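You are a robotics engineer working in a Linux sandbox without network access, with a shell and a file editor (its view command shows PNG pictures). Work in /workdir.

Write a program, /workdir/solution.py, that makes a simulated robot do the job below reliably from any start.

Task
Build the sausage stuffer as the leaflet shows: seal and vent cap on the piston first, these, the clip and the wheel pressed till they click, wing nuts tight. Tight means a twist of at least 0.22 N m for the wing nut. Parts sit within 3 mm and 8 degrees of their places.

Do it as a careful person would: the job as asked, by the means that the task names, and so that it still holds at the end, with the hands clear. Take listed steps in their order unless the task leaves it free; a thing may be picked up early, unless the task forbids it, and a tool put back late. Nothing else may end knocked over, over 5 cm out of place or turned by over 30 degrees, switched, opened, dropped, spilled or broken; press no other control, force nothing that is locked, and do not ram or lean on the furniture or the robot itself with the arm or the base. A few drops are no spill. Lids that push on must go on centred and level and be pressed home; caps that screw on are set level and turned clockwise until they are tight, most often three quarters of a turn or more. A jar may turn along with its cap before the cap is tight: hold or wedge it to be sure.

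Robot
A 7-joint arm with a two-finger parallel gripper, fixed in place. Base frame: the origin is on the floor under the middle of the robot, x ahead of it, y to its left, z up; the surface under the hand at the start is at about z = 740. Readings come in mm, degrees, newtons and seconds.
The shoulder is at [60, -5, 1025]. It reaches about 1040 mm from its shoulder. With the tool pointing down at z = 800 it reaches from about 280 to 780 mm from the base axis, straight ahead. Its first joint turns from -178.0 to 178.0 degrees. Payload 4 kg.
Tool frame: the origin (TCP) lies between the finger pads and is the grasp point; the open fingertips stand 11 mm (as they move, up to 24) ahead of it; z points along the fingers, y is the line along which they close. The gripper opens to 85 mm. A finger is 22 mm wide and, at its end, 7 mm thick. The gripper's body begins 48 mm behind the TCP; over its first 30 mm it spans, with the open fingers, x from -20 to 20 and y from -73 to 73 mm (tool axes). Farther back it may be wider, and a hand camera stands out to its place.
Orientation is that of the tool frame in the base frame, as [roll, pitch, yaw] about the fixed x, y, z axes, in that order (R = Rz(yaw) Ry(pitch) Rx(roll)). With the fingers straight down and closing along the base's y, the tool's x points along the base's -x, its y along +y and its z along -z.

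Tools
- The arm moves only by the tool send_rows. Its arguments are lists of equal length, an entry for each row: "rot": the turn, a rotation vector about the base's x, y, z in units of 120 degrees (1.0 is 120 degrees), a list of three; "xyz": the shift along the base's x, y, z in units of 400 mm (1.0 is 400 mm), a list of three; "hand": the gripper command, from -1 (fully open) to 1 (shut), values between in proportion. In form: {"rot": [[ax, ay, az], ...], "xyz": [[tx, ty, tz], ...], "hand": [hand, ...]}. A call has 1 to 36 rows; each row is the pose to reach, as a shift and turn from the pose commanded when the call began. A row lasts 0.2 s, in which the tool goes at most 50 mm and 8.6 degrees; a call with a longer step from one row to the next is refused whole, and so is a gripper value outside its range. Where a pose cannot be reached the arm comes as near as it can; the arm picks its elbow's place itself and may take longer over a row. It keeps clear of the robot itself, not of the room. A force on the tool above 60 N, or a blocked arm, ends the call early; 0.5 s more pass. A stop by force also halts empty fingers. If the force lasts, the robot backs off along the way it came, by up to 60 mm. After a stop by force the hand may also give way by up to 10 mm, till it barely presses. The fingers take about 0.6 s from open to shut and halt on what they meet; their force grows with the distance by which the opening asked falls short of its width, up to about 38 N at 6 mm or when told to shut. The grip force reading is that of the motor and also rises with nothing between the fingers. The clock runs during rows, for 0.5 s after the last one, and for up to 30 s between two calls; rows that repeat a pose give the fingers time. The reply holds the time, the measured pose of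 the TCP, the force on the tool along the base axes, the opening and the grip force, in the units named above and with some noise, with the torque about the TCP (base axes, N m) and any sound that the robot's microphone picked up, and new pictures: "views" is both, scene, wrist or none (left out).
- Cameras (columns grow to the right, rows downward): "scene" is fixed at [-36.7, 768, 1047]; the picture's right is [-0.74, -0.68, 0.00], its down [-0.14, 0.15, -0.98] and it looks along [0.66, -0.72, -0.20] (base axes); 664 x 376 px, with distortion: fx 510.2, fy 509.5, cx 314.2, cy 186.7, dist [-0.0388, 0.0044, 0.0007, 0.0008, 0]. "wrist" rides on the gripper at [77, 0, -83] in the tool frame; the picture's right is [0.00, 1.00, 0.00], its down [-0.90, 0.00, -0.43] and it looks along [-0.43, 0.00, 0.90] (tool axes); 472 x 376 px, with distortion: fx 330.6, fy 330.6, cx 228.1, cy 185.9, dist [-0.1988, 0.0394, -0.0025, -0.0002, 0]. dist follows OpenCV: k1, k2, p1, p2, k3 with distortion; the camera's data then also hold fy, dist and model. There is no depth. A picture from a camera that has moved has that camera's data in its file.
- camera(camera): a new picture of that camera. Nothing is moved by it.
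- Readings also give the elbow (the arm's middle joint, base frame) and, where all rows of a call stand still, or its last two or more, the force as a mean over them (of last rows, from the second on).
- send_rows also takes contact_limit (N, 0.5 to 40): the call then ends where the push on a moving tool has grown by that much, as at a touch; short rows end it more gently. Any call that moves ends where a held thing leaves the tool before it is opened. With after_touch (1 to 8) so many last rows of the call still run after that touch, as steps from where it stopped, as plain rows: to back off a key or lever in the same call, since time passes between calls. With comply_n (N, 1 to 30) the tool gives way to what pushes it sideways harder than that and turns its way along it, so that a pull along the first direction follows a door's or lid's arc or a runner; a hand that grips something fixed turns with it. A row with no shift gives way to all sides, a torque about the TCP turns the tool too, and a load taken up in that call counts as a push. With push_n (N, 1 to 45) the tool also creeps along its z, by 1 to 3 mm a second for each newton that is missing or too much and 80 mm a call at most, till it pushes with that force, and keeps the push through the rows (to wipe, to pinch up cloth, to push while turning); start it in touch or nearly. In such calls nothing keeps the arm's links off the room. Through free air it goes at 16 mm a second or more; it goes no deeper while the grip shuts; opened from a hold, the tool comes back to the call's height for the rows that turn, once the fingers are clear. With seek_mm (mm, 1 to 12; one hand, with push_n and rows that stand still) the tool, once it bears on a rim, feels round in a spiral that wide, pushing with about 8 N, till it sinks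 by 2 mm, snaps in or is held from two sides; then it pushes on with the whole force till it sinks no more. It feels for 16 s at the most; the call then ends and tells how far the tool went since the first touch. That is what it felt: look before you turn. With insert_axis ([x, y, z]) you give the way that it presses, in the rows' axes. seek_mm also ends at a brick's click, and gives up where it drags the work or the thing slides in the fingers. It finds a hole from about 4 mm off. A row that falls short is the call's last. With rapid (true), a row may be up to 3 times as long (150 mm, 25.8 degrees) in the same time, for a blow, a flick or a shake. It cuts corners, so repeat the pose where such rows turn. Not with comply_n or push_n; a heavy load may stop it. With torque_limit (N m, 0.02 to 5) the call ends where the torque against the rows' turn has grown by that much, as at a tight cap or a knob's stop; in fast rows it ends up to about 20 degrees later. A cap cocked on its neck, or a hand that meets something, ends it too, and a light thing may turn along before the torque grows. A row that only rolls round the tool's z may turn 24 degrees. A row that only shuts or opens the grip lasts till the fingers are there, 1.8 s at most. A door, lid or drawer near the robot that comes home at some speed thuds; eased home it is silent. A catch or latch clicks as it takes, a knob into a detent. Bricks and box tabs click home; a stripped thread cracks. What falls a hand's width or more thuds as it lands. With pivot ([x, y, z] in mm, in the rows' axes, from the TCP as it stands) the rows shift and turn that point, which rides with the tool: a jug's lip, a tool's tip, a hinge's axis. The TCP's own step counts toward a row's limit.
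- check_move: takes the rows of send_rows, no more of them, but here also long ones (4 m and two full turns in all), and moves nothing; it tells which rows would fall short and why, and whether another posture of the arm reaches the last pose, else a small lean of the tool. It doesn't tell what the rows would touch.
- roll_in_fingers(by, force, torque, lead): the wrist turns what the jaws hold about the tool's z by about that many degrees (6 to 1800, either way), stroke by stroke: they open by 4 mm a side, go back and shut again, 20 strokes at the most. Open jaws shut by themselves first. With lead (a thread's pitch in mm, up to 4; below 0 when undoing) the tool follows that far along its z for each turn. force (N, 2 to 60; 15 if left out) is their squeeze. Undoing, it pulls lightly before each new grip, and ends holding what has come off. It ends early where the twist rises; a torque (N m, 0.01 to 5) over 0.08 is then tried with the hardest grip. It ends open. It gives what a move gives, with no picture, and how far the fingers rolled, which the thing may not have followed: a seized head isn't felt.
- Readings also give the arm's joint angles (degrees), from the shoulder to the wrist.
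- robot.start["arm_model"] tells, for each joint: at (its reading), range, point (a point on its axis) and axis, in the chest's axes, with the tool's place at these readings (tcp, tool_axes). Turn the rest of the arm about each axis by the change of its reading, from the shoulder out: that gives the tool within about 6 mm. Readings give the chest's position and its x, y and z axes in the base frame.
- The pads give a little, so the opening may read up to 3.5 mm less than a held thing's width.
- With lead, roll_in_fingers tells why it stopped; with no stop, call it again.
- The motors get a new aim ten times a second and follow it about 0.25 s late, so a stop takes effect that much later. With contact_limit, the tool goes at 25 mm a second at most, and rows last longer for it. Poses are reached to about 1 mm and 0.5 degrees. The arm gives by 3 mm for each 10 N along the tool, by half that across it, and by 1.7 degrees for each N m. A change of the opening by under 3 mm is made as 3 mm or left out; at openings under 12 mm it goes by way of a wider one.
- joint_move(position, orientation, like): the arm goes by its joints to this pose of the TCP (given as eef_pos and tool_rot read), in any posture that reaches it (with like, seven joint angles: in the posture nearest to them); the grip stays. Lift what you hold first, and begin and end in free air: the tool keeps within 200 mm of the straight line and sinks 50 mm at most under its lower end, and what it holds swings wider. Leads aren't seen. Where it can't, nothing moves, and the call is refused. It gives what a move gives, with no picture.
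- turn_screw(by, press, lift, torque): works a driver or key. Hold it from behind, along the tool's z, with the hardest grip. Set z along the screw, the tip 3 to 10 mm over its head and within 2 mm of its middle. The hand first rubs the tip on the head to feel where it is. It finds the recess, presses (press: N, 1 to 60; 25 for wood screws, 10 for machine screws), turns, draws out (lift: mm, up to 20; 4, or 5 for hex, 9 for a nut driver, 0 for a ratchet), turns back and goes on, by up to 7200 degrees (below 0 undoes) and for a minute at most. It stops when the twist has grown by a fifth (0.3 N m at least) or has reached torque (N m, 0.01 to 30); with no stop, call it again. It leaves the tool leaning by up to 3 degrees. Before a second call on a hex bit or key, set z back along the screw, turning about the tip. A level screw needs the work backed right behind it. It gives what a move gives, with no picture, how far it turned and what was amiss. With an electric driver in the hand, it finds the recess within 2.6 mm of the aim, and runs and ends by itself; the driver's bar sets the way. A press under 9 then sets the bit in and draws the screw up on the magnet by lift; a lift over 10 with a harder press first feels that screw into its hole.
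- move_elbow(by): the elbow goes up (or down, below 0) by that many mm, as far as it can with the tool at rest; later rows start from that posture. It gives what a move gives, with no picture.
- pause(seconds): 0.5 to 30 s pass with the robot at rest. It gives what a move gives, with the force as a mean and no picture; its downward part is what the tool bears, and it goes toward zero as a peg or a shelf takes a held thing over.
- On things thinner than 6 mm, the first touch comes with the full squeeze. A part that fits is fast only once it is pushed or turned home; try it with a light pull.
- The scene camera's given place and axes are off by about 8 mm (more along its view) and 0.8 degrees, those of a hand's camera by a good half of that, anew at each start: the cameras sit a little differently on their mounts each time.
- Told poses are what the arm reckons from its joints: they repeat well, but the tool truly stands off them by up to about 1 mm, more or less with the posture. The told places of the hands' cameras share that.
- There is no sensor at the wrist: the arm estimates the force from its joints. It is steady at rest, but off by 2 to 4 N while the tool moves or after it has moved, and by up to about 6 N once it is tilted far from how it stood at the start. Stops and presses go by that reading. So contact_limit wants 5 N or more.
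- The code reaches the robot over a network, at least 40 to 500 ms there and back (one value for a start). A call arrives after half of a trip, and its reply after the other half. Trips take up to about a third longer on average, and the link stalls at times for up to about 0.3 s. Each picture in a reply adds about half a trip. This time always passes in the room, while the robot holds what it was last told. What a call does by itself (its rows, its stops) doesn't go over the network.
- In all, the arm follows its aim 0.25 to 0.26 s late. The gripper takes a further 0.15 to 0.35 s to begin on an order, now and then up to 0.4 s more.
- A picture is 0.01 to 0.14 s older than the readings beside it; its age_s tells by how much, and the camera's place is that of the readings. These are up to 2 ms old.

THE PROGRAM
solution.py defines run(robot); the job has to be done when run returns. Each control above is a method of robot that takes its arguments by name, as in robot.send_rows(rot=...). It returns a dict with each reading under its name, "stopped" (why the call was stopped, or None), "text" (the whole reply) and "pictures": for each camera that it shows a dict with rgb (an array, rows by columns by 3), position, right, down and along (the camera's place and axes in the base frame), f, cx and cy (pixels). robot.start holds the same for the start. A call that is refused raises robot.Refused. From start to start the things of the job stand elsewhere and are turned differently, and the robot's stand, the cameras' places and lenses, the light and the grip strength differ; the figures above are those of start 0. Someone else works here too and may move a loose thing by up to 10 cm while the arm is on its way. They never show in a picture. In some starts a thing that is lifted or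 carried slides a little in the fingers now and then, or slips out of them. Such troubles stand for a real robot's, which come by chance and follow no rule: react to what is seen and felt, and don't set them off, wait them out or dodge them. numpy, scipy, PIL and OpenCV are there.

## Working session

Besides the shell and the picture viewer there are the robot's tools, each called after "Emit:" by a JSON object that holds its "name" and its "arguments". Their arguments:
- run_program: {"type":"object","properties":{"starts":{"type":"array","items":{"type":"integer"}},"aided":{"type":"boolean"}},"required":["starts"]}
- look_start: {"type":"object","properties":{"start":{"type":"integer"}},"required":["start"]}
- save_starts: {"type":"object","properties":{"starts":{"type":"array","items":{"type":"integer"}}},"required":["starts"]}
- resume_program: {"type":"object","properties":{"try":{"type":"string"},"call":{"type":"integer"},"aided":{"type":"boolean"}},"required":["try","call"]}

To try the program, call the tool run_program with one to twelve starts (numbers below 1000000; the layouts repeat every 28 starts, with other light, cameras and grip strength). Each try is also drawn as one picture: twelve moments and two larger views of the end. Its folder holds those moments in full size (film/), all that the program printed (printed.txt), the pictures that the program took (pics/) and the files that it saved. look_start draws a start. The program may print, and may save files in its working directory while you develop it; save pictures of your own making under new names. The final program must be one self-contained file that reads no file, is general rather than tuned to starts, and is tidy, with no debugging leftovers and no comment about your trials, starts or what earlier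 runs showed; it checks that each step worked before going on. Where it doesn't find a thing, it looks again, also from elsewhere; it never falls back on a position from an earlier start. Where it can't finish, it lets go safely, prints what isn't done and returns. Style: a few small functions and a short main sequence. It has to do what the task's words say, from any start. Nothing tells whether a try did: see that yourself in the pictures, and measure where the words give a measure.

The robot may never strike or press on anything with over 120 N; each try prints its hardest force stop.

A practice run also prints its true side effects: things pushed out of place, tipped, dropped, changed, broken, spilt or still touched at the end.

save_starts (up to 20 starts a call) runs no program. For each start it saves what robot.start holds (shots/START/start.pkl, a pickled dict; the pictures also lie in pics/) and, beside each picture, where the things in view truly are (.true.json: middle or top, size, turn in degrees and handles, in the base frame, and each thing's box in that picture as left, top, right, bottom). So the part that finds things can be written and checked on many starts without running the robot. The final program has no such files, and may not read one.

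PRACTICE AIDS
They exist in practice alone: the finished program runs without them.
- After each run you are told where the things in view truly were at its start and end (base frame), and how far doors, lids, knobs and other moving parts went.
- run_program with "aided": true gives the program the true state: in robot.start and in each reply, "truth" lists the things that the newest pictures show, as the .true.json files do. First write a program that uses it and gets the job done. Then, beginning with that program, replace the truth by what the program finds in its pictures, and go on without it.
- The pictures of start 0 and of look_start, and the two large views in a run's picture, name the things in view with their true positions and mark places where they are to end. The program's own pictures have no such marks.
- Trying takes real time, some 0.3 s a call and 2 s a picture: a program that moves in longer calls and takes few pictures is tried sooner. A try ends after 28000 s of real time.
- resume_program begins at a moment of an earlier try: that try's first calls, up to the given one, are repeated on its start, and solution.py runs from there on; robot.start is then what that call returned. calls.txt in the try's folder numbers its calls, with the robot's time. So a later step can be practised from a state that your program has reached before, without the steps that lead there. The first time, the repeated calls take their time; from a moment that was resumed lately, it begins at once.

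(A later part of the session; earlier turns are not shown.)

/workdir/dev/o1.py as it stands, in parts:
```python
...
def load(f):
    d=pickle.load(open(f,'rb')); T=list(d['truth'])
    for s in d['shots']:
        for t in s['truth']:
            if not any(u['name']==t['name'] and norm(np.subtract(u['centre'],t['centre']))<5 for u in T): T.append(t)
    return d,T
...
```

```bash
cd /workdir/runs && awk '/===== fit the wing nut/{f=1} f' 025_start0/log.txt | grep -v "^ *[0-9]* *[0-9]* *turn" | sed 's/  */ /g' | cut -c1-150 | awk 'NR<60 || NR>0' | head -210
```

```text
 464 807 ===== fit the wing nut cpu 39
 464 807 mount wing nut0 0
 464 807 fit wing nut0
 464 807 fetch wing nut0
 464 807 find wing nut0
 470 816 locate wing nut0 0.74+0.64 0.74+0.67 0.42+0.23 0.36 [432.0 155.5 740.0 | 0.0 0.0 -92.7] est-true (0.0 0.5 -0.5) yaw -93/88 tilt 0
 470 816 pick wing nut0 grip(15)
 470 816 take wing nut0 grip(15)
 475 824 align wing nut0 d (0.4 0.2 0.0 0.0 0.0 0.2) m 0.62 [432.4 155.7 740.0 | 0.0 0.0 -92.5] est-true (0.4 0.7 -0.5) yaw -92/88 tilt 0
 478 830 insert wing nut0 [62.0 0.0 156.0 | 0.0 0.0 -60.0]
 483 837 align wing nut0 d (1.3 -0.2 1.0 -0.4 -1.3 -0.0) m 0.54 [616.7 132.9 923.2 | 0.8 0.6 -149.2] est-true (0.6 -0.1 0.7) yaw -149/31 tilt 2
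 483 837 align stand d (0.2 -0.3 0.0 0.0 0.0 0.1) m 0.67 [615.0 194.3 740.0 | 0.0 0.0 -89.2] est-true (-0.3 0.2 1.6) yaw -89/-89 tilt 0
 486 841 lower 31
 487 843 . [614.9 132.8 934.7 | -179.1 0.9 30.5] F (0.3 1.9 1.2) Tz -0.12 gap 16.1 stopped in row 8: the force on the tool changed by
 487 843 bear 4 (-0.3 0.5 1.0)
 488 844 . [615.6 132.4 933.4 | -179.2 0.8 30.5] F (1.5 1.9 3.6) Tz -0.07 gap 16.1 
 491 846 align wing nut0 d (1.1 1.0 1.4 1.2 -0.8 -0.3) m 0.56 [617.0 133.5 923.8 | -0.5 1.4 -149.4] est-true (1.8 1.3 1.2) yaw -149/31 tilt 2
 491 846 align stand d (-0.1 -0.0 0.0 0.0 0.0 0.1) m 0.66 [614.9 194.3 740.0 | 0.0 0.0 -89.1] est-true (-0.4 0.2 1.6) yaw -89/-89 tilt 0
 494 850 lower 31
 495 852 . [616.5 132.2 929.5 | -179.5 2.1 31.5] F (2.1 1.4 0.1) Tz -0.07 gap 16.1 stopped in row 11: the force on the tool changed b
 495 852 bear 4 (1.1 0.4 -0.3)
 496 854 . [616.4 132.2 929.5 | -179.6 2.0 31.5] F (2.5 0.6 3.0) Tz -0.06 gap 16.1 
 496 854 bear 4 (1.1 0.4 -0.3)
 496 854 bear 1 (1.1 0.4 -0.3)
 497 855 . [616.4 132.2 929.5 | -179.6 2.0 31.5] F (2.9 0.6 1.4) Tz -0.06 gap 16.1 
 497 855 release
 499 857 confirm wing nut0 [62.0 0.0 156.0 | 0.0 0.0 -60.0]
 500 857 align wing nut0 d (-0.1 -0.6 6.9 0.1 -0.1 0.1) m 0.63 [615.7 131.7 902.9 | -0.1 0.1 -149.1] est-true (-0.3 -0.3 -0.7) yaw -149/31 tilt 0
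 500 857 -> 1
 500 857 tighten wing nut0
 505 874 . [615.7 132.6 922.3 | 179.9 -0.1 30.9] F (-1.4 -0.7 2.6) Tz -0.19 gap 46.0 
 510 884 . [616.1 132.3 922.3 | 179.9 0.0 -111.2] F (2.6 1.7 -1.5) Tz -0.12 gap 16.8 
 512 889 . [615.9 131.7 923.0 | 179.7 -0.1 69.0] F (0.5 -0.1 0.0) Tz -0.12 gap 45.6 
 517 900 . [615.8 132.2 922.4 | -179.8 -0.0 -108.1] F (-0.1 0.4 -2.0) Tz -0.05 gap 16.8 
 519 906 . [615.0 132.5 922.5 | 179.9 0.0 71.6] F (1.0 -2.9 1.1) Tz -0.19 gap 45.6 
 524 917 . [615.7 132.1 922.3 | -179.8 0.4 -108.3] F (0.9 -1.6 1.3) Tz -0.09 gap 16.8 
 526 922 . [615.1 132.7 922.5 | 179.9 0.3 71.9] F (-2.0 -0.4 0.1) Tz -0.04 gap 45.6 
 531 932 . [615.6 131.2 922.9 | -179.9 -0.2 -108.1] F (0.5 -3.6 -0.1) Tz -0.25 gap 16.8 
 533 938 . [615.9 132.7 923.5 | -179.9 0.0 72.2] F (-1.5 -0.8 1.3) Tz -0.20 gap 45.6 
 538 948 . [615.7 131.8 923.6 | -179.8 0.2 -107.2] F (3.0 -3.1 0.3) Tz -0.12 gap 16.8 
 540 953 . [615.2 132.5 923.1 | 180.0 0.1 73.1] F (0.1 -1.2 1.9) Tz -0.14 gap 45.6 
 544 963 . [615.7 131.7 922.0 | 180.0 -0.3 -107.0] F (-2.9 -1.2 0.7) Tz -0.07 gap 16.8 
 546 968 . [616.0 132.0 922.7 | -180.0 -0.2 73.2] F (-0.2 -0.9 0.0) Tz -0.21 gap 45.6 
 549 977 . [615.8 131.7 922.2 | -179.9 -0.2 -107.0] F (-0.4 -3.1 2.3) Tz -0.08 gap 16.8 
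 551 982 . [615.8 132.3 922.8 | -179.9 0.1 73.2] F (-0.2 -1.3 0.8) Tz -0.12 gap 45.6 
 554 991 . [615.8 131.8 922.8 | -180.0 0.0 -106.5] F (-1.5 -2.6 0.9) Tz -0.02 gap 16.3 
 556 996 . [616.5 132.3 922.9 | 179.9 -0.1 73.8] F (0.5 1.7 0.1) Tz -0.08 gap 46.4 
 561 1007 . [615.8 131.7 922.2 | -179.5 0.1 -106.0] F (0.3 0.9 -0.3) Tz -0.24 gap 16.8 
 563 1014 . [615.0 132.6 922.2 | -179.6 0.1 74.0] F (0.6 -0.5 -0.3) Tz -0.21 gap 46.4 
 567 1025 . [615.7 131.4 922.8 | 179.6 -0.3 -105.3] F (-3.1 -1.7 2.1) Tz -0.21 gap 16.3 
 569 1030 . [615.9 132.2 922.3 | 179.5 -0.1 74.8] F (0.6 -2.4 0.6) Tz -0.10 gap 46.0 
 573 1039 . [616.0 131.6 922.2 | 179.9 0.0 -105.4] F (-1.0 -3.5 1.0) Tz -0.02 gap 16.1 
 575 1045 . [615.8 132.1 922.2 | 179.9 0.0 74.9] F (0.4 -0.7 -0.3) Tz -0.17 gap 46.0 
 579 1054 . [615.7 132.1 923.3 | -179.7 -0.1 -105.3] F (1.9 -2.3 1.2) Tz -0.18 gap 14.8 
 581 1060 . [615.0 132.6 922.9 | -179.9 0.0 75.2] F (-0.5 0.6 0.3) Tz -0.13 gap 46.4 
 584 1066 . [616.3 131.7 923.3 | 179.9 0.1 -25.4] F (1.1 0.6 -0.2) Tz -0.11 gap 15.1 stopped in row 14: the torque grew by the amount a
 586 1072 . [616.1 131.7 922.8 | 179.9 0.0 154.4] F (0.5 0.8 0.1) Tz -0.16 gap 46.4 
 590 1077 . [615.9 132.2 923.0 | -179.7 0.2 141.9] F (-2.3 -2.4 1.6) Tz -0.21 gap 15.6 stopped in row 3: the torque grew by the amount as
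 592 1080 . [615.9 132.2 923.0 | -179.7 0.2 141.9] F (-1.0 -1.6 1.6) Tz -0.20 gap 46.4 
 595 1084 . [616.0 132.0 923.3 | -179.9 -0.2 139.5] F (0.3 0.2 0.8) Tz -0.13 gap 15.6 stopped in row 2: the torque grew by the amount as
 597 1086 . [616.0 132.0 923.3 | -179.9 -0.2 139.5] F (0.4 0.5 0.4) Tz -0.16 gap 46.4 
 600 1090 . [616.0 131.9 923.2 | -179.9 -0.1 135.9] F (1.7 0.2 0.4) Tz 0.11 gap 15.1 stopped in row 2: the torque grew by the amount as
 602 1092 . [616.0 131.9 923.3 | -179.9 -0.1 135.9] F (1.1 0.2 0.3) Tz 0.02 gap 46.4 
 605 1096 . [616.0 131.9 923.5 | 180.0 0.0 132.7] F (-1.1 -1.0 0.8) Tz -0.10 gap 15.1 stopped in row 2: the torque grew by the amount as
 607 1099 . [616.0 131.9 923.5 | 180.0 0.0 132.7] F (-1.1 -0.8 -0.4) Tz -0.20 gap 46.4 
 610 1103 . [616.0 132.0 922.9 | 179.9 0.1 129.4] F (1.0 -0.7 0.9) Tz -0.07 gap 15.6 stopped in row 2: the torque grew by the amount as
 612 1105 . [615.9 132.0 922.9 | 179.9 0.1 129.4] F (0.6 -0.8 0.4) Tz -0.08 gap 46.4 
 615 1109 . [615.8 132.1 923.1 | 179.9 0.2 124.5] F (-1.2 -1.5 1.5) Tz 0.08 gap 15.6 stopped in row 3: the torque grew by the amount as
 617 1112 . [615.8 132.1 923.1 | 179.9 0.2 124.5] F (-1.1 -1.3 1.0) Tz -0.02 gap 46.4 
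 620 1115 . [615.4 132.2 923.0 | 179.9 -0.1 121.2] F (-0.2 0.5 -0.2) Tz 0.19 gap 15.6 stopped in row 2: the torque grew by the amount as
 622 1118 . [615.4 132.2 923.0 | 179.9 -0.1 121.2] F (-0.1 0.4 -0.2) Tz 0.01 gap 46.4 
 625 1122 . [615.2 132.0 922.9 | 179.8 0.0 119.3] F (-0.5 -1.6 -0.1) Tz -0.20 gap 15.6 stopped in row 2: the torque grew by the amount as
 627 1124 . [615.2 132.0 922.9 | 179.8 0.0 119.3] F (0.5 -1.0 0.1) Tz -0.30 gap 46.4 
 630 1128 . [614.5 132.1 922.9 | -179.9 0.1 117.1] F (-2.6 0.1 0.2) Tz -0.11 gap 15.6 stopped in row 2: the torque grew by the amount as
 632 1131 . [615.3 131.4 922.8 | -179.9 0.1 117.1] F (0.5 0.5 -2.2) Tz -0.10 gap 46.4 
 637 1136 . [614.4 131.9 923.2 | 179.8 0.0 115.4] F (-0.4 -0.3 0.3) Tz 0.35 gap 15.6 stopped in row 2: the torque grew by the amount as
 639 1140 ===== fit the wing nut cpu 40
 639 1140 mount wing nut1 0
 639 1140 fit wing nut1
 639 1140 fetch wing nut1
 639 1140 find wing nut1
 645 1150 locate wing nut1 0.69+0.67 0.69+0.65 0.46+0.13 0.46+0.23 [376.5 202.2 740.0 | 0.0 0.0 77.2] est-true (0.5 0.2 -0.5) yaw 77/-103 tilt 0
 645 1150 pick wing nut1 grip(15)
 645 1150 take wing nut1 grip(15)
 650 1159 align wing nut1 d (-0.2 0.2 0.0 0.0 0.0 -0.3) m 0.65 [376.3 202.3 740.0 | 0.0 0.0 76.9] est-true (0.3 0.3 -0.5) yaw 77/-103 tilt 0
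 654 1166 insert wing nut1 [-62.0 0.0 156.0 | 0.0 0.0 45.0]
 660 1177 align wing nut1 d (0.8 -1.1 1.5 -1.1 -1.0 -0.1) m 0.52 [614.7 255.1 923.7 | 0.1 -1.5 -44.5] est-true (0.5 0.2 0.2) yaw -44/136 tilt 2
 660 1177 align stand d (-0.6 0.6 0.0 0.0 0.0 -0.9) m 0.64 [614.3 194.9 740.0 | 0.0 0.0 -90.0] est-true (-1.0 0.9 1.6) yaw -90/-90 tilt 0
 663 1181 lower 31
 664 1184 . [615.3 255.9 929.3 | 180.0 1.7 -44.9] F (1.7 -0.2 0.8) Tz 0.09 gap 16.1 stopped in row 14: the force on the tool changed b
 664 1184 bear 4 (0.2 0.3 2.1)
 665 1185 . [615.3 255.9 929.3 | -179.9 1.6 -44.9] F (1.8 -1.3 4.7) Tz 0.11 gap 16.1 
 665 1185 bear 4 (0.2 0.3 2.1)
 665 1185 bear 1 (0.2 0.3 2.1)
 666 1186 . [615.3 255.9 929.3 | -179.9 1.7 -44.9] F (1.2 -0.6 3.3) Tz 0.10 gap 16.1 
 666 1186 release
 668 1190 confirm wing nut1 [-62.0 0.0 156.0 | 0.0 0.0 45.0]
 669 1190 align wing nut1 d (-0.2 -0.0 5.0 0.2 -0.1 -0.8) m 0.63 [614.2 256.9 901.0 | 0.2 0.1 -45.9] est-true (-0.8 0.9 -2.6) yaw -46/134 tilt 0
 669 1190 -> 1
 669 1190 tighten wing nut1
 673 1198 . [615.0 256.6 923.9 | 180.0 0.1 135.1] F (-0.3 0.4 -0.2) Tz -0.21 gap 46.0 
 677 1207 . [615.6 255.6 922.1 | 180.0 -0.1 -45.2] F (1.1 -3.6 0.3) Tz 0.06 gap 16.8 
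 679 1212 . [615.1 257.3 923.2 | -179.7 -0.3 135.1] F (0.2 0.3 -0.6) Tz -0.16 gap 45.6 
 684 1223 . [615.4 255.8 922.5 | -179.7 -0.3 -45.2] F (2.7 -2.4 0.8) Tz 0.01 gap 16.8 
 686 1228 . [614.8 257.5 922.7 | -179.8 -0.3 135.1] F (0.0 -0.4 -1.6) Tz -0.11 gap 45.6 
 691 1238 . [615.4 255.8 922.6 | 180.0 -0.4 -45.0] F (3.6 -1.5 0.2) Tz -0.04 gap 16.8 
 693 1244 . [614.4 256.2 923.0 | 179.9 0.0 135.0] F (-0.5 -1.2 0.7) Tz -0.11 gap 45.6 
 698 1254 . [616.0 255.4 922.1 | -179.9 -0.2 -45.4] F (3.2 -1.9 -0.3) Tz 0.01 gap 16.8 
 700 1259 . [614.2 257.1 922.5 | 179.8 -0.2 135.0] F (-1.3 -0.3 -0.3) Tz -0.07 gap 45.6 
 704 1269 . [614.9 256.3 922.1 | 180.0 -0.3 -45.0] F (1.0 -4.4 1.1) Tz -0.05 gap 16.8 
 706 1274 . [615.2 256.7 923.1 | 180.0 -0.3 135.3] F (-1.0 -1.5 2.0) Tz -0.17 gap 45.6 
 711 1285 . [615.6 255.5 922.2 | -179.9 -0.6 -45.0] F (1.1 -0.5 1.0) Tz -0.03 gap 16.8 
 713 1290 . [613.7 256.8 922.8 | 180.0 -0.2 135.5] F (-2.6 -1.5 -0.5) Tz -0.13 gap 45.6 
 716 1298 . [615.4 255.6 922.9 | 179.9 -0.2 -45.0] F (1.4 -1.5 1.0) Tz -0.13 gap 16.8 
 718 1304 . [614.7 256.8 923.2 | 179.8 -0.1 135.2] F (1.8 -0.9 1.3) Tz -0.11 gap 46.4 
 721 1312 . [615.3 255.7 922.6 | -179.9 -0.1 -45.1] F (3.3 0.9 0.3) Tz -0.11 gap 16.3 
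 723 1318 . [613.7 257.3 922.4 | -180.0 0.1 135.3] F (0.3 -1.1 0.0) Tz -0.10 gap 46.4 
 728 1328 . [615.0 256.0 922.0 | -179.7 -0.1 -44.8] F (3.1 -3.3 -0.3) Tz -0.17 gap 16.3 
 730 1334 . [614.7 256.7 922.4 | 180.0 -0.2 135.5] F (0.2 -0.5 -1.0) Tz -0.11 gap 46.4 
 735 1344 . [615.1 255.9 923.4 | -179.8 0.1 -44.4] F (3.0 -2.6 0.7) Tz -0.15 gap 16.1 
 737 1350 . [614.2 257.1 922.9 | -180.0 0.2 135.8] F (0.5 -2.0 0.2) Tz -0.06 gap 46.0 
 740 1358 . [614.8 256.5 923.1 | 179.9 0.0 -44.5] F (0.4 -0.7 0.2) Tz -0.10 gap 16.1 
 742 1363 . [614.2 256.6 923.0 | 180.0 -0.1 135.6] F (-0.4 1.7 -0.5) Tz -0.16 gap 46.0 
 745 1372 . [614.8 256.3 923.7 | -179.9 -0.2 -44.5] F (2.3 -2.9 -2.1) Tz -0.16 gap 14.8 
 747 1377 . [614.4 256.9 923.7 | -179.9 0.1 135.7] F (-0.1 -0.2 -0.7) Tz -0.15 gap 46.0 
 750 1382 . [614.9 256.8 923.3 | 179.8 0.0 81.8] F (0.1 -0.3 -1.3) Tz -0.18 gap 15.1 stopped in row 8: the torque grew by the amount as
 752 1385 . [614.8 256.8 923.3 | 179.8 0.0 81.8] F (-0.1 -0.5 -1.4) Tz -0.20 gap 46.4 
 755 1389 . [614.8 256.8 923.6 | 179.7 0.0 77.9] F (2.9 0.2 -0.1) Tz -0.17 gap 15.1 stopped in row 2: the torque grew by the amount as
 757 1391 . [614.8 256.8 923.6 | 179.7 0.0 77.4] F (2.0 -0.5 -1.0) Tz -0.28 gap 46.0 
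 760 1395 . [614.9 256.9 923.0 | 179.9 -0.3 71.4] F (2.1 -2.2 -0.6) Tz -0.07 gap 15.1 stopped in row 3: the torque grew by the amount as
 762 1398 . [614.9 256.9 923.0 | 179.9 -0.3 71.4] F (1.5 -2.4 -1.1) Tz -0.08 gap 46.4 
 766 1402 . [614.6 256.7 923.6 | 179.4 -0.3 64.6] F (1.1 -0.7 0.4) Tz -0.05 gap 15.1 stopped in row 3: the torque grew by the amount as
 768 1405 . [614.6 256.7 923.7 | 179.4 -0.3 64.6] F (0.8 -0.5 -0.3) Tz -0.16 gap 46.0 
 773 1411 . [614.6 256.3 924.3 | 179.8 0.0 59.9] F (0.2 -0.9 -0.1) Tz -0.12 gap 15.1 stopped in row 3: the torque grew by the amount as
 775 1413 . [614.6 256.3 924.3 | 179.8 0.0 59.9] F (0.1 -0.6 -0.6) Tz -0.14 gap 46.0 
 778 1417 . [614.9 256.5 922.7 | 179.7 -0.1 53.8] F (0.8 0.1 0.6) Tz -0.19 gap 15.6 stopped in row 3: the torque grew by the amount as
 780 1420 . [614.9 256.4 922.7 | 179.7 -0.1 53.3] F (0.1 0.4 -0.2) Tz -0.17 gap 46.4 
 783 1424 . [614.9 256.3 922.7 | 179.9 -0.2 49.5] F (0.4 0.3 1.4) Tz -0.22 gap 15.6 stopped in row 2: the torque grew by the amount as
 785 1426 . [615.0 256.3 922.7 | 179.9 -0.2 49.5] F (0.4 1.3 0.7) Tz -0.24 gap 46.4 
 788 1430 . [615.2 256.0 923.3 | 179.9 -0.3 46.9] F (2.8 -1.6 1.2) Tz -0.19 gap 15.6 stopped in row 2: the torque grew by the amount as
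 790 1433 . [615.0 256.2 923.3 | 179.9 -0.3 46.9] F (3.0 -1.2 0.3) Tz -0.20 gap 46.4 
 793 1437 . [615.2 256.3 922.8 | 179.9 -0.2 43.9] F (1.1 -1.3 -1.0) Tz 0.08 gap 15.6 stopped in row 2: the torque grew by the amount as
 795 1439 . [615.2 256.2 922.8 | 179.9 -0.2 43.4] F (0.4 0.4 -1.3) Tz -0.18 gap 46.4 
 798 1443 . [615.1 256.2 923.3 | 180.0 -0.2 42.1] F (2.5 -1.8 -0.3) Tz 0.18 gap 15.6 stopped in row 2: the torque grew by the amount as
 800 1445 . [615.1 256.2 923.3 | 180.0 -0.2 41.6] F (1.1 -0.8 0.3) Tz -0.20 gap 45.6 
 803 1449 . [615.6 256.4 923.4 | 179.7 -0.2 41.2] F (-0.7 -1.0 1.5) Tz 0.31 gap 15.6 stopped in row 2: the torque grew by the amount as
 805 1452 . [615.6 256.5 923.4 | 179.7 -0.2 40.2] F (-1.1 -0.3 0.6) Tz -0.09 gap 45.6 
 808 1456 . [616.2 254.7 922.9 | -179.8 0.1 39.3] F (2.6 -3.3 -0.9) Tz 0.20 gap 15.6 stopped in row 2: the torque grew by the amount as
 809 1457 TROUBLE it does not get tight
 809 1457 recover
 811 1460 mount wing nut1 1
 811 1460 find stand
 816 1468 locate stand 0.35 0.35 0.31 NOT FOUND
 820 1473 locate stand 0.54+0.28 0.54+0.65 0.38 0.37 [612.5 193.6 740.0 | 0.0 0.0 -93.3] est-true (-0.8 1.1 1.6) yaw -93/-93 tilt 0
 820 1473 confirm wing nut1 [-62.0 0.0 156.0 | 0.0 0.0 45.0]
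 821 1473 align wing nut1 d (0.4 -0.3 -0.8 0.1 0.1 0.0) m 0.41 [616.5 255.2 895.2 | 0.0 0.1 -48.3] est-true (0.5 0.2 -1.4) yaw -48/66 tilt 0
 821 1473 -> 1
 821 1473 tighten wing nut1
 826 1486 . [616.1 255.2 922.7 | 179.8 0.2 131.8] F (-0.5 -1.5 -0.7) Tz -0.12 gap 46.4 
 830 1493 . [614.2 255.2 924.7 | 179.5 0.0 42.0] F (-1.2 0.8 1.1) Tz 0.10 gap 15.1 stopped in row 14: the torque grew by the amount a
 832 1495 . [614.8 256.0 924.8 | 179.5 0.0 41.5] F (0.2 0.1 1.7) Tz -0.14 gap 46.0 
 837 1501 . [617.0 254.5 923.2 | 179.3 -0.6 35.3] F (1.8 -2.1 1.6) Tz 0.20 gap 15.6 stopped in row 3: the torque grew by the amount as
 839 1504 . [615.8 255.7 923.0 | 179.6 -0.5 34.6] F (1.3 0.0 0.4) Tz -0.17 gap 46.4 
 842 1508 . [617.1 254.2 923.2 | 179.4 0.0 34.1] F (-0.1 -1.1 0.1) Tz 0.33 gap 15.6 stopped in row 2: the torque grew by the amount as
 844 1511 ===== fit the wheel cpu 42
 844 1511 mount wheel 0
 844 1511 fit wheel
 844 1511 fetch wheel
 844 1511 find wheel
 849 1519 locate wheel 0.87+0.59 0.24 0.24 [567.7 -18.3 740.0 | 0.0 0.0 0.1] est-true (0.7 0.7 0.5) yaw 0/125 tilt 0
 849 1519 pick wheel grip(56)
 849 1519 take wheel grip(56)
 855 1529 align wheel d (-0.3 -0.2 0.0 0.0 0.0 0.9) m 0.45 [567.4 -18.5 740.0 | 0.0 0.0 1.0] est-true (0.4 0.5 0.5) yaw 1/125 tilt 0
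 860 1537 insert wheel [0.0 0.0 171.0 | 0.0 0.0 90.0]
 865 1544 align wheel d (0.4 -0.5 0.5 -0.5 -0.6 0.1) m 0.51 [613.1 193.6 935.5 | -0.8 -0.8 -3.0] est-true (0.9 0.8 1.0) yaw -3/121 tilt 0
 865 1544 align stand d (-0.2 -1.5 0.0 0.0 0.0 -0.7) m 0.60 [612.3 192.1 740.0 | 0.0 0.0 -94.1] est-true (0.0 0.8 1.6) yaw -94/-94 tilt 0
 868 1547 lower 29
 869 1550 . [612.3 192.3 942.5 | -179.2 -0.3 70.6] F (-0.1 0.4 0.7) Tz -0.14 gap 57.6 stopped in row 14: the force on the tool changed b
 869 1550 bear 8 (1.4 -1.5 -0.2)
 870 1552 . [612.2 192.4 942.2 | -179.5 -0.3 70.5] F (1.1 -1.1 4.8) Tz -0.12 gap 57.6 
 871 1553 . [612.4 192.6 941.7 | -179.7 -0.4 70.5] F (0.6 -0.7 6.0) Tz -0.08 gap 57.6 
 872 1554 . [612.2 192.6 941.7 | -179.7 -0.5 70.5] F (0.7 -0.6 6.5) Tz -0.07 gap 57.6 
 872 1554 bear 28 (1.4 -1.5 -0.2)
 873 1555 . [612.5 192.8 941.5 | -179.8 -0.6 70.5] F (-0.1 -0.9 11.8) Tz -0.06 gap 57.6 
 874 1556 . [612.8 192.8 940.6 | 179.9 -0.6 70.6] F (-1.6 -0.7 19.0) Tz -0.12 gap 57.6 snap 
 874 1556 bear 1 (1.4 -1.5 -0.2)
 875 1558 . [612.4 192.8 940.6 | 179.8 -0.6 70.5] F (-0.2 -0.7 11.5) Tz -0.11 gap 57.6 
 876 1559 . [611.6 192.8 940.9 | 179.7 -0.5 70.6] F (3.4 0.3 3.5) Tz -0.16 gap 57.6 
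 877 1560 . [611.9 193.1 940.9 | 179.8 -0.3 70.5] F (3.9 0.3 0.4) Tz -0.14 gap 57.6 
 877 1560 release
 879 1563 confirm wheel [0.0 0.0 171.0 | 0.0 0.0 90.0]
 880 1563 align wheel d (-0.7 0.1 0.4 -0.0 -0.3 0.5) m 0.51 [611.6 192.2 911.4 | 0.0 -0.3 -3.5] est-true (0.5 0.2 -0.1) yaw -4/119 tilt 0
 880 1563 -> 1
 880 1563 ===== get clear cpu 42
 880 1563 recover
 881 1565 end cpu 42
```

```bash
cd /workdir/runs && awk '/===== fit the wing nut/{f=1} f' 025_start11/log.txt | grep -v "^ *[0-9]* *[0-9]* *turn" | grep -v "align stand" | sed 's/  */ /g' | cut -c1-150 | head -150 | grep -v "bear\|lower"
```

```text
 451 851 ===== fit the wing nut cpu 39
 451 851 mount wing nut0 0
 451 851 fit wing nut0
 451 851 fetch wing nut0
 451 851 find wing nut0
 457 861 locate wing nut0 0.70+0.61 0.70+0.62 0.46+0.34 0.37 [383.0 397.5 740.0 | 0.0 0.0 -44.8] est-true (0.0 0.5 -0.5) yaw -45/135 tilt 0
 457 861 pick wing nut0 grip(15)
 457 861 take wing nut0 grip(15)
 463 873 align wing nut0 d (0.0 -0.4 0.0 0.0 0.0 0.0) m 0.65 [383.0 397.1 740.0 | 0.0 0.0 -44.8] est-true (0.0 0.1 -0.5) yaw -45/135 tilt 0
 468 881 insert wing nut0 [62.0 0.0 156.0 | 0.0 0.0 60.0]
 473 888 align wing nut0 d (1.2 -1.5 2.1 -2.3 -1.6 0.0) m 0.65 [591.5 135.3 924.2 | -0.3 -2.6 -47.0] est-true (1.2 -1.3 1.6) yaw -47/133 tilt 0
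 477 894 . [589.6 138.6 935.4 | -179.6 2.8 -47.0] F (0.2 -0.3 2.4) Tz 0.02 gap 16.0 stopped in row 8: the force on the tool changed by
 478 896 . [589.8 138.7 935.3 | -179.6 2.8 -47.0] F (0.2 -0.2 4.1) Tz 0.02 gap 16.0 
 481 898 align wing nut0 d (0.7 -0.7 0.6 -0.4 -0.4 0.1) m 0.66 [591.9 136.7 922.5 | 0.1 -0.5 -46.8] est-true (1.8 -2.3 2.0) yaw -47/133 tilt 2
 485 904 . [590.0 138.6 935.4 | -179.7 3.1 -47.5] F (-0.5 0.1 3.0) Tz 0.16 gap 16.0 stopped in row 8: the force on the tool changed by
 488 906 align wing nut0 d (0.1 -0.4 0.6 -0.5 -0.2 0.0) m 0.66 [591.1 137.1 923.4 | 0.3 -0.5 -47.3] est-true (2.0 -2.9 2.9) yaw -47/133 tilt 3
 492 912 . [589.8 139.0 935.4 | -179.4 3.6 -47.5] F (-0.3 -0.5 1.5) Tz 0.06 gap 16.0 stopped in row 8: the force on the tool changed by
 493 913 . [589.9 139.0 935.4 | -179.3 3.5 -47.4] F (-0.3 -0.4 3.1) Tz 0.06 gap 16.0 
 496 916 align wing nut0 d (0.1 0.0 0.1 0.1 -0.1 0.0) m 0.66 [590.7 137.3 922.0 | 0.2 -0.2 -47.3] est-true (1.6 -2.8 2.5) yaw -47/133 tilt 3
 500 922 . [588.2 138.6 935.2 | 180.0 3.9 -47.5] F (0.8 0.5 2.4) Tz 0.21 gap 16.0 stopped in row 8: the force on the tool changed by
 501 923 . [588.4 138.6 935.2 | 180.0 3.8 -47.5] F (0.9 0.4 4.3) Tz 0.21 gap 16.0 
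 504 925 align wing nut0 d (0.2 -0.2 -0.0 -1.3 -1.3 -0.1) m 0.64 [591.7 137.0 923.1 | 0.3 -2.0 -47.4] est-true (2.4 -2.7 3.6) yaw -47/132 tilt 0
 508 931 . [588.8 139.5 935.1 | -179.7 5.7 -47.5] F (-0.7 1.2 1.9) Tz -0.15 gap 16.0 stopped in row 8: the force on the tool changed by
 509 932 . [589.0 139.5 935.0 | -179.6 5.6 -47.5] F (-0.8 1.2 3.8) Tz -0.15 gap 16.0 
 512 935 align wing nut0 d (-0.2 -0.0 0.0 -1.2 -0.9 -0.1) m 0.62 [590.2 136.7 922.2 | -0.1 -1.4 -47.4] est-true (2.0 -3.1 2.6) yaw -47/132 tilt 1
 516 941 . [589.8 136.6 935.2 | -179.8 7.4 -47.1] F (-0.3 0.9 2.2) Tz 0.19 gap 16.0 stopped in row 8: the force on the tool changed by
 517 942 . [589.9 136.6 935.2 | -179.7 7.4 -47.1] F (-0.4 1.0 4.0) Tz 0.19 gap 16.0 
 518 943 TROUBLE it does not go in
 518 943 recover
 518 943 set_down [383.0 397.1 740.0 | 0.0 0.0 -44.8]
 522 951 . [382.6 397.6 766.1 | -179.6 7.3 -44.6] F (-0.9 0.3 2.4) Tz 0.06 gap 16.0 stopped in row 9: the force on the tool changed by
 523 952 release
 526 957 mount wing nut0 1
 526 957 find stand
 530 964 locate stand 0.34 0.32 0.32 NOT FOUND
 534 972 locate stand 0.55+0.30 0.55+0.68 0.41+0.22 0.40+0.27 [608.5 196.9 740.0 | 0.0 0.0 -107.3] est-true (-1.4 0.6 1.6) yaw -107/-107 tilt 0
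 534 972 fit wing nut0
 534 972 fetch wing nut0
 534 972 find wing nut0
 537 976 locate wing nut0 0.72+0.62 0.72+0.60 0.40+0.30 0.38 [380.4 400.0 740.0 | 0.0 0.0 135.3] est-true (0.4 -0.0 -0.5) yaw 135/135 tilt 0
 537 976 pick wing nut0 grip(15)
 537 976 take wing nut0 grip(15)
 543 988 align wing nut0 d (-0.2 0.0 0.0 0.0 0.0 0.1) m 0.64 [380.2 400.0 740.0 | 0.0 0.0 135.4] est-true (0.2 0.0 -0.5) yaw 135/135 tilt 0
 548 996 insert wing nut0 [62.0 0.0 156.0 | 0.0 0.0 60.0]
 553 1009 align wing nut0 d (1.7 -2.2 1.8 -2.4 -1.7 -0.1) m 0.64 [592.4 135.9 924.3 | -0.1 -2.8 -47.8] est-true (1.1 -1.8 1.8) yaw -48/-48 tilt 0
 557 1015 . [589.7 138.9 935.3 | -179.6 3.2 -47.3] F (0.3 0.8 2.4) Tz 0.10 gap 16.0 stopped in row 9: the force on the tool changed by
 558 1017 . [589.9 138.9 935.3 | -179.5 3.2 -47.3] F (-0.3 0.6 5.2) Tz 0.10 gap 16.0 
 561 1019 align wing nut0 d (0.3 -0.4 0.9 -0.3 -0.2 0.0) m 0.67 [590.9 136.6 922.9 | -0.3 -0.7 -46.9] est-true (1.8 -2.3 2.4) yaw -47/-47 tilt 2
 565 1025 . [589.0 138.3 935.4 | -179.4 3.6 -47.2] F (-1.6 0.9 2.1) Tz 0.05 gap 16.0 stopped in row 8: the force on the tool changed by
 566 1026 . [589.2 138.3 935.3 | -179.3 3.5 -47.2] F (-1.6 1.0 3.7) Tz 0.05 gap 16.0 
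 569 1028 align wing nut0 d (0.3 -0.3 0.6 -0.0 -0.1 0.0) m 0.67 [591.0 136.6 922.6 | -0.2 0.1 -47.3] est-true (2.0 -2.4 3.1) yaw -47/-47 tilt 3
 573 1034 . [590.0 139.4 935.2 | -179.9 3.4 -47.2] F (0.5 0.4 1.1) Tz -0.10 gap 16.0 stopped in row 8: the force on the tool changed by
 574 1036 . [590.2 139.4 935.1 | -179.8 3.3 -47.2] F (-0.2 0.3 3.9) Tz -0.09 gap 16.0 
 577 1038 align wing nut0 d (0.4 -0.2 0.4 -1.1 -1.3 -0.0) m 0.64 [590.9 137.3 922.3 | 0.1 -2.1 -47.3] est-true (2.7 -2.5 2.8) yaw -47/-47 tilt 0
 581 1044 . [587.8 139.8 935.2 | -179.8 4.6 -47.3] F (-1.4 0.2 2.0) Tz 0.03 gap 16.0 stopped in row 8: the force on the tool changed by
 582 1045 . [587.9 139.9 935.1 | -179.8 4.6 -47.3] F (-1.5 0.2 3.8) Tz 0.03 gap 16.0 
 585 1048 align wing nut0 d (0.0 -0.1 -0.4 -1.0 -0.9 -0.0) m 0.64 [590.6 137.2 922.2 | -0.2 -1.2 -46.9] est-true (2.5 -2.6 2.6) yaw -47/-47 tilt 1
 588 1053 . [590.2 140.2 935.0 | -179.6 6.3 -47.1] F (0.8 -0.5 1.4) Tz -0.05 gap 16.0 stopped in row 9: the force on the tool changed by
 589 1054 . [590.3 140.2 935.0 | -179.5 6.2 -47.0] F (0.3 -0.7 4.2) Tz -0.05 gap 16.0 
 592 1056 align wing nut0 d (-0.7 0.9 -0.2 2.1 2.0 0.2) m 0.63 [589.8 137.9 921.9 | 0.1 2.9 -47.1] est-true (3.1 -3.5 2.3) yaw -47/-47 tilt 3
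 596 1062 . [589.0 137.9 934.8 | -179.3 3.1 -47.6] F (-0.8 0.4 3.2) Tz -0.04 gap 16.0 stopped in row 7: the force on the tool changed by
 597 1063 TROUBLE it does not go in
 597 1063 recover
 597 1063 set_down [380.2 400.0 740.0 | 0.0 0.0 135.4]
 601 1076 . [381.6 399.4 766.5 | -179.7 3.4 135.3] F (-0.7 1.7 2.6) Tz -0.07 gap 16.0 stopped in row 8: the force on the tool changed by
 602 1078 release
 605 1082 mount wing nut0 2
 605 1082 find stand
 609 1095 locate stand 0.34 0.32 0.31 NOT FOUND
 613 1103 locate stand 0.54+0.30 0.54+0.68 0.41+0.28 0.40+0.23 [608.8 196.4 740.0 | 0.0 0.0 -107.3] est-true (-1.1 0.2 1.6) yaw -107/-107 tilt 0
 613 1103 fit wing nut0
 613 1103 fetch wing nut0
 613 1103 find wing nut0
 616 1108 locate wing nut0 0.73+0.60 0.73+0.60 0.41+0.29 0.39 [382.4 398.6 740.0 | 0.0 0.0 -44.7] est-true (-0.6 0.6 -0.5) yaw -45/135 tilt 0
 616 1108 pick wing nut0 grip(15)
 616 1108 take wing nut0 grip(15)
 622 1120 align wing nut0 d (0.1 -0.4 0.0 0.0 0.0 -1.0) m 0.59 [382.5 398.2 740.0 | 0.0 0.0 -45.8] est-true (-0.5 0.2 -0.5) yaw -46/135 tilt 0
 625 1126 insert wing nut0 [62.0 0.0 156.0 | 0.0 0.0 -120.0]
 630 1138 align wing nut0 d (1.7 -2.0 1.5 -2.0 -1.6 0.2) m 0.64 [592.2 135.1 924.2 | 0.1 2.4 133.1] est-true (0.9 -1.6 0.6) yaw 133/-47 tilt 1
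 633 1143 . [589.5 138.8 934.9 | -179.7 2.7 -47.6] F (0.7 -0.4 3.5) Tz 0.10 gap 16.0 stopped in row 9: the force on the tool changed by
 634 1144 . [589.5 138.9 934.9 | -179.7 2.7 -47.6] F (0.4 -0.5 5.0) Tz 0.10 gap 16.0 
 637 1147 align wing nut0 d (0.6 -0.8 1.3 -0.4 0.1 0.2) m 0.65 [591.3 136.5 922.6 | 0.7 0.2 133.4] est-true (1.4 -2.4 2.1) yaw 133/-47 tilt 3
 641 1153 . [589.2 139.6 935.1 | -179.4 2.6 -47.6] F (-0.8 0.0 2.2) Tz 0.07 gap 16.0 stopped in row 8: the force on the tool changed by
 642 1154 . [589.4 139.6 935.1 | -179.4 2.6 -47.6] F (-0.5 0.1 3.8) Tz 0.08 gap 16.0 
 645 1156 align wing nut0 d (0.2 -0.5 0.7 -0.2 0.1 0.2) m 0.71 [591.2 137.9 922.7 | 0.3 -0.2 133.1] est-true (2.2 -2.1 2.1) yaw 133/-47 tilt 3
 649 1162 . [589.9 138.8 935.1 | -179.1 3.2 -48.1] F (-0.1 0.4 2.6) Tz -0.10 gap 16.0 stopped in row 7: the force on the tool changed by
 652 1164 align wing nut0 d (0.4 0.2 -0.1 0.3 -0.2 0.0) m 0.65 [591.7 136.8 921.2 | 0.0 -0.2 133.1] est-true (2.7 -2.2 2.6) yaw 133/-47 tilt 3
 656 1170 . [587.2 139.3 935.1 | -179.5 2.6 -48.1] F (-0.3 0.9 2.4) Tz 0.09 gap 16.0 stopped in row 8: the force on the tool changed by
 657 1172 . [587.3 139.3 935.0 | -179.4 2.5 -48.1] F (-0.1 0.9 4.0) Tz 0.09 gap 16.0 
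 660 1174 align wing nut0 d (0.1 -0.2 0.2 -0.7 -0.4 -0.1) m 0.67 [590.8 137.0 922.2 | 0.7 0.8 132.5] est-true (1.8 -2.8 2.6) yaw 133/-48 tilt 2
 663 1179 . [588.3 140.8 935.0 | -179.3 3.6 -47.6] F (-1.0 -0.1 2.5) Tz 0.04 gap 16.0 stopped in row 7: the force on the tool changed by
 666 1181 align wing nut0 d (-0.0 0.0 0.2 -0.2 -0.1 -0.0) m 0.66 [590.8 137.1 922.3 | -0.1 0.2 133.0] est-true (1.8 -2.9 2.7) yaw 133/-47 tilt 2
 670 1187 . [589.0 138.3 935.0 | -179.7 3.8 -47.8] F (-0.5 -0.2 2.4) Tz 0.02 gap 16.0 stopped in row 8: the force on the tool changed by
 671 1188 . [588.7 137.7 935.0 | -179.7 3.8 -47.8] F (0.2 0.6 3.7) Tz 0.00 gap 16.0 
 672 1189 TROUBLE it does not go in
 672 1189 recover
 672 1189 set_down [382.5 398.2 740.0 | 0.0 0.0 -45.8]
 676 1203 . [385.3 395.7 765.8 | -179.4 3.8 134.0] F (-0.8 1.1 2.2) Tz 0.04 gap 16.0 stopped in row 8: the force on the tool changed by
 677 1204 release
 680 1208 mount wing nut0 3
 680 1208 find stand
 684 1221 locate stand 0.34 0.33 0.31 NOT FOUND
 688 1229 locate stand 0.54+0.31 0.54+0.68 0.41+0.25 0.41+0.22 [608.4 196.7 740.0 | 0.0 0.0 -107.4] est-true (-1.5 0.4 1.6) yaw -107/-107 tilt 0
 688 1229 fit wing nut0
 688 1229 fetch wing nut0
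 688 1229 find wing nut0
 691 1234 locate wing nut0 0.71+0.63 0.71+0.63 0.41+0.31 0.39 [384.6 395.2 740.0 | 0.0 0.0 135.5] est-true (-0.4 0.2 -0.5) yaw 135/135 tilt 0
 691 1234 pick wing nut0 grip(15)
 691 1234 take wing nut0 grip(15)
 697 1246 align wing nut0 d (0.3 -0.3 0.0 0.0 0.0 -0.2) m 0.62 [384.9 394.9 740.0 | 0.0 0.0 135.3] est-true (-0.1 -0.1 -0.5) yaw 135/135 tilt 0
 700 1252 insert wing nut0 [62.0 0.0 156.0 | 0.0 0.0 60.0]
```

```bash
cd /workdir/runs && cat 02[3-5]*/log.txt | grep " align " | sed -E 's/.*align (.*) d \(.*\) m ([0-9.]+).*/\1 \2/; s/nut[01]/nut/' | python3 -c "
import sys,collections
d=collections.defaultdict(list)
for l in sys.stdin:
    *n,m=l.split(); d[' '.join(n)].append(float(m))
for k,v in d.items(): v.sort(); print(k,len(v),v[:26],v[len(v)//2])
"; cat ../dev/meta.py; python3 -c "
import pickle
m=pickle.load(open('025_start0/meta.pkl','rb')); print(m[20]['truth'][0])"
```

```text
piston 202 [0.35, 0.5, 0.54, 0.55, 0.55, 0.59, 0.59, 0.59, 0.59, 0.6, 0.6, 0.6, 0.6, 0.6, 0.6, 0.61, 0.61, 0.61, 0.61, 0.61, 0.61, 0.61, 0.62, 0.62, 0.62, 0.62] 0.69
seal 36 [0.59, 0.59, 0.59, 0.6, 0.61, 0.61, 0.61, 0.63, 0.64, 0.64, 0.67, 0.67, 0.67, 0.68, 0.69, 0.69, 0.71, 0.72, 0.73, 0.73, 0.74, 0.74, 0.74, 0.76, 0.76, 0.77] 0.73
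vent cap 122 [0.43, 0.44, 0.44, 0.44, 0.44, 0.45, 0.46, 0.46, 0.47, 0.47, 0.47, 0.49, 0.49, 0.49, 0.5, 0.5, 0.51, 0.51, 0.52, 0.52, 0.52, 0.52, 0.53, 0.53, 0.53, 0.53] 0.57
barrel 42 [0.2, 0.33, 0.34, 0.34, 0.35, 0.35, 0.35, 0.36, 0.37, 0.38, 0.39, 0.39, 0.4, 0.4, 0.4, 0.41, 0.41, 0.41, 0.41, 0.41, 0.42, 0.44, 0.45, 0.46, 0.47, 0.47] 0.44
stand 74 [0.24, 0.24, 0.27, 0.31, 0.31, 0.32, 0.32, 0.33, 0.35, 0.38, 0.4, 0.45, 0.46, 0.47, 0.51, 0.52, 0.52, 0.53, 0.54, 0.56, 0.57, 0.57, 0.57, 0.58, 0.58, 0.58] 0.61
nozzle 36 [0.18, 0.2, 0.21, 0.21, 0.24, 0.24, 0.28, 0.3, 0.32, 0.33, 0.6, 0.61, 0.63, 0.65, 0.66, 0.67, 0.71, 0.71, 0.72, 0.73, 0.73, 0.75, 0.75, 0.76, 0.76, 0.77] 0.72
clip 15 [0.61, 0.68, 0.69, 0.7, 0.72, 0.75, 0.77, 0.78, 0.79, 0.81, 0.82, 0.83, 0.84, 0.84, 0.86] 0.78
crosshead 17 [0.19, 0.72, 0.74, 0.74, 0.74, 0.75, 0.75, 0.76, 0.76, 0.77, 0.77, 0.77, 0.78, 0.78, 0.81, 0.82, 0.83] 0.76
wing nut 50 [0.41, 0.52, 0.53, 0.53, 0.54, 0.56, 0.57, 0.58, 0.59, 0.59, 0.59, 0.6, 0.6, 0.6, 0.61, 0.62, 0.62, 0.62, 0.62, 0.63, 0.63, 0.63, 0.63, 0.63, 0.63, 0.63] 0.63
wheel 12 [0.43, 0.45, 0.48, 0.48, 0.49, 0.5, 0.5, 0.5, 0.51, 0.51, 0.52, 0.53] 0.5
from lib import *
import glob,os
def metas(run):
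    return pickle.load(open('/workdir/runs/%s/meta.pkl'%run,'rb'))
def shot_of(run,m):
    fs=sorted(glob.glob('/workdir/runs/%s/pics/*_wrist.json'%run)); 
    if run not in IDX: IDX[run]={tuple(json.load(open(f))['position']):f for f in fs}
    f=IDX[run][tuple(m['pic']['position'])].replace('.json','.png')
    s=Shot(dict(m['pic'],rgb=cv2.imread(f)[:,:,::-1].copy()),m['tool'],m['gap']); s.camera=s.camera@m['mount']; return s
IDX={}
def crop(s,point,half=30,scale=4,im=None):
    u=s.pixels(point).round().astype(int); im=s.picture['rgb'][:,:,::-1] if im is None else im
    c=np.pad(im,((half,half),(half,half),(0,0)))[u[1]:u[1]+2*half,u[0]:u[0]+2*half]
    return cv2.resize(c,None,fx=scale,fy=scale,interpolation=cv2.INTER_CUBIC)
{'name': 'stuffer stand', 'centre': [606.0, 194.0, 824.0], 'size': [170.0, 122.0, 169.0], 'yaw': -89.0, 'tilt': 0, 'foot_top_z': [740.0, 909.0]}
```

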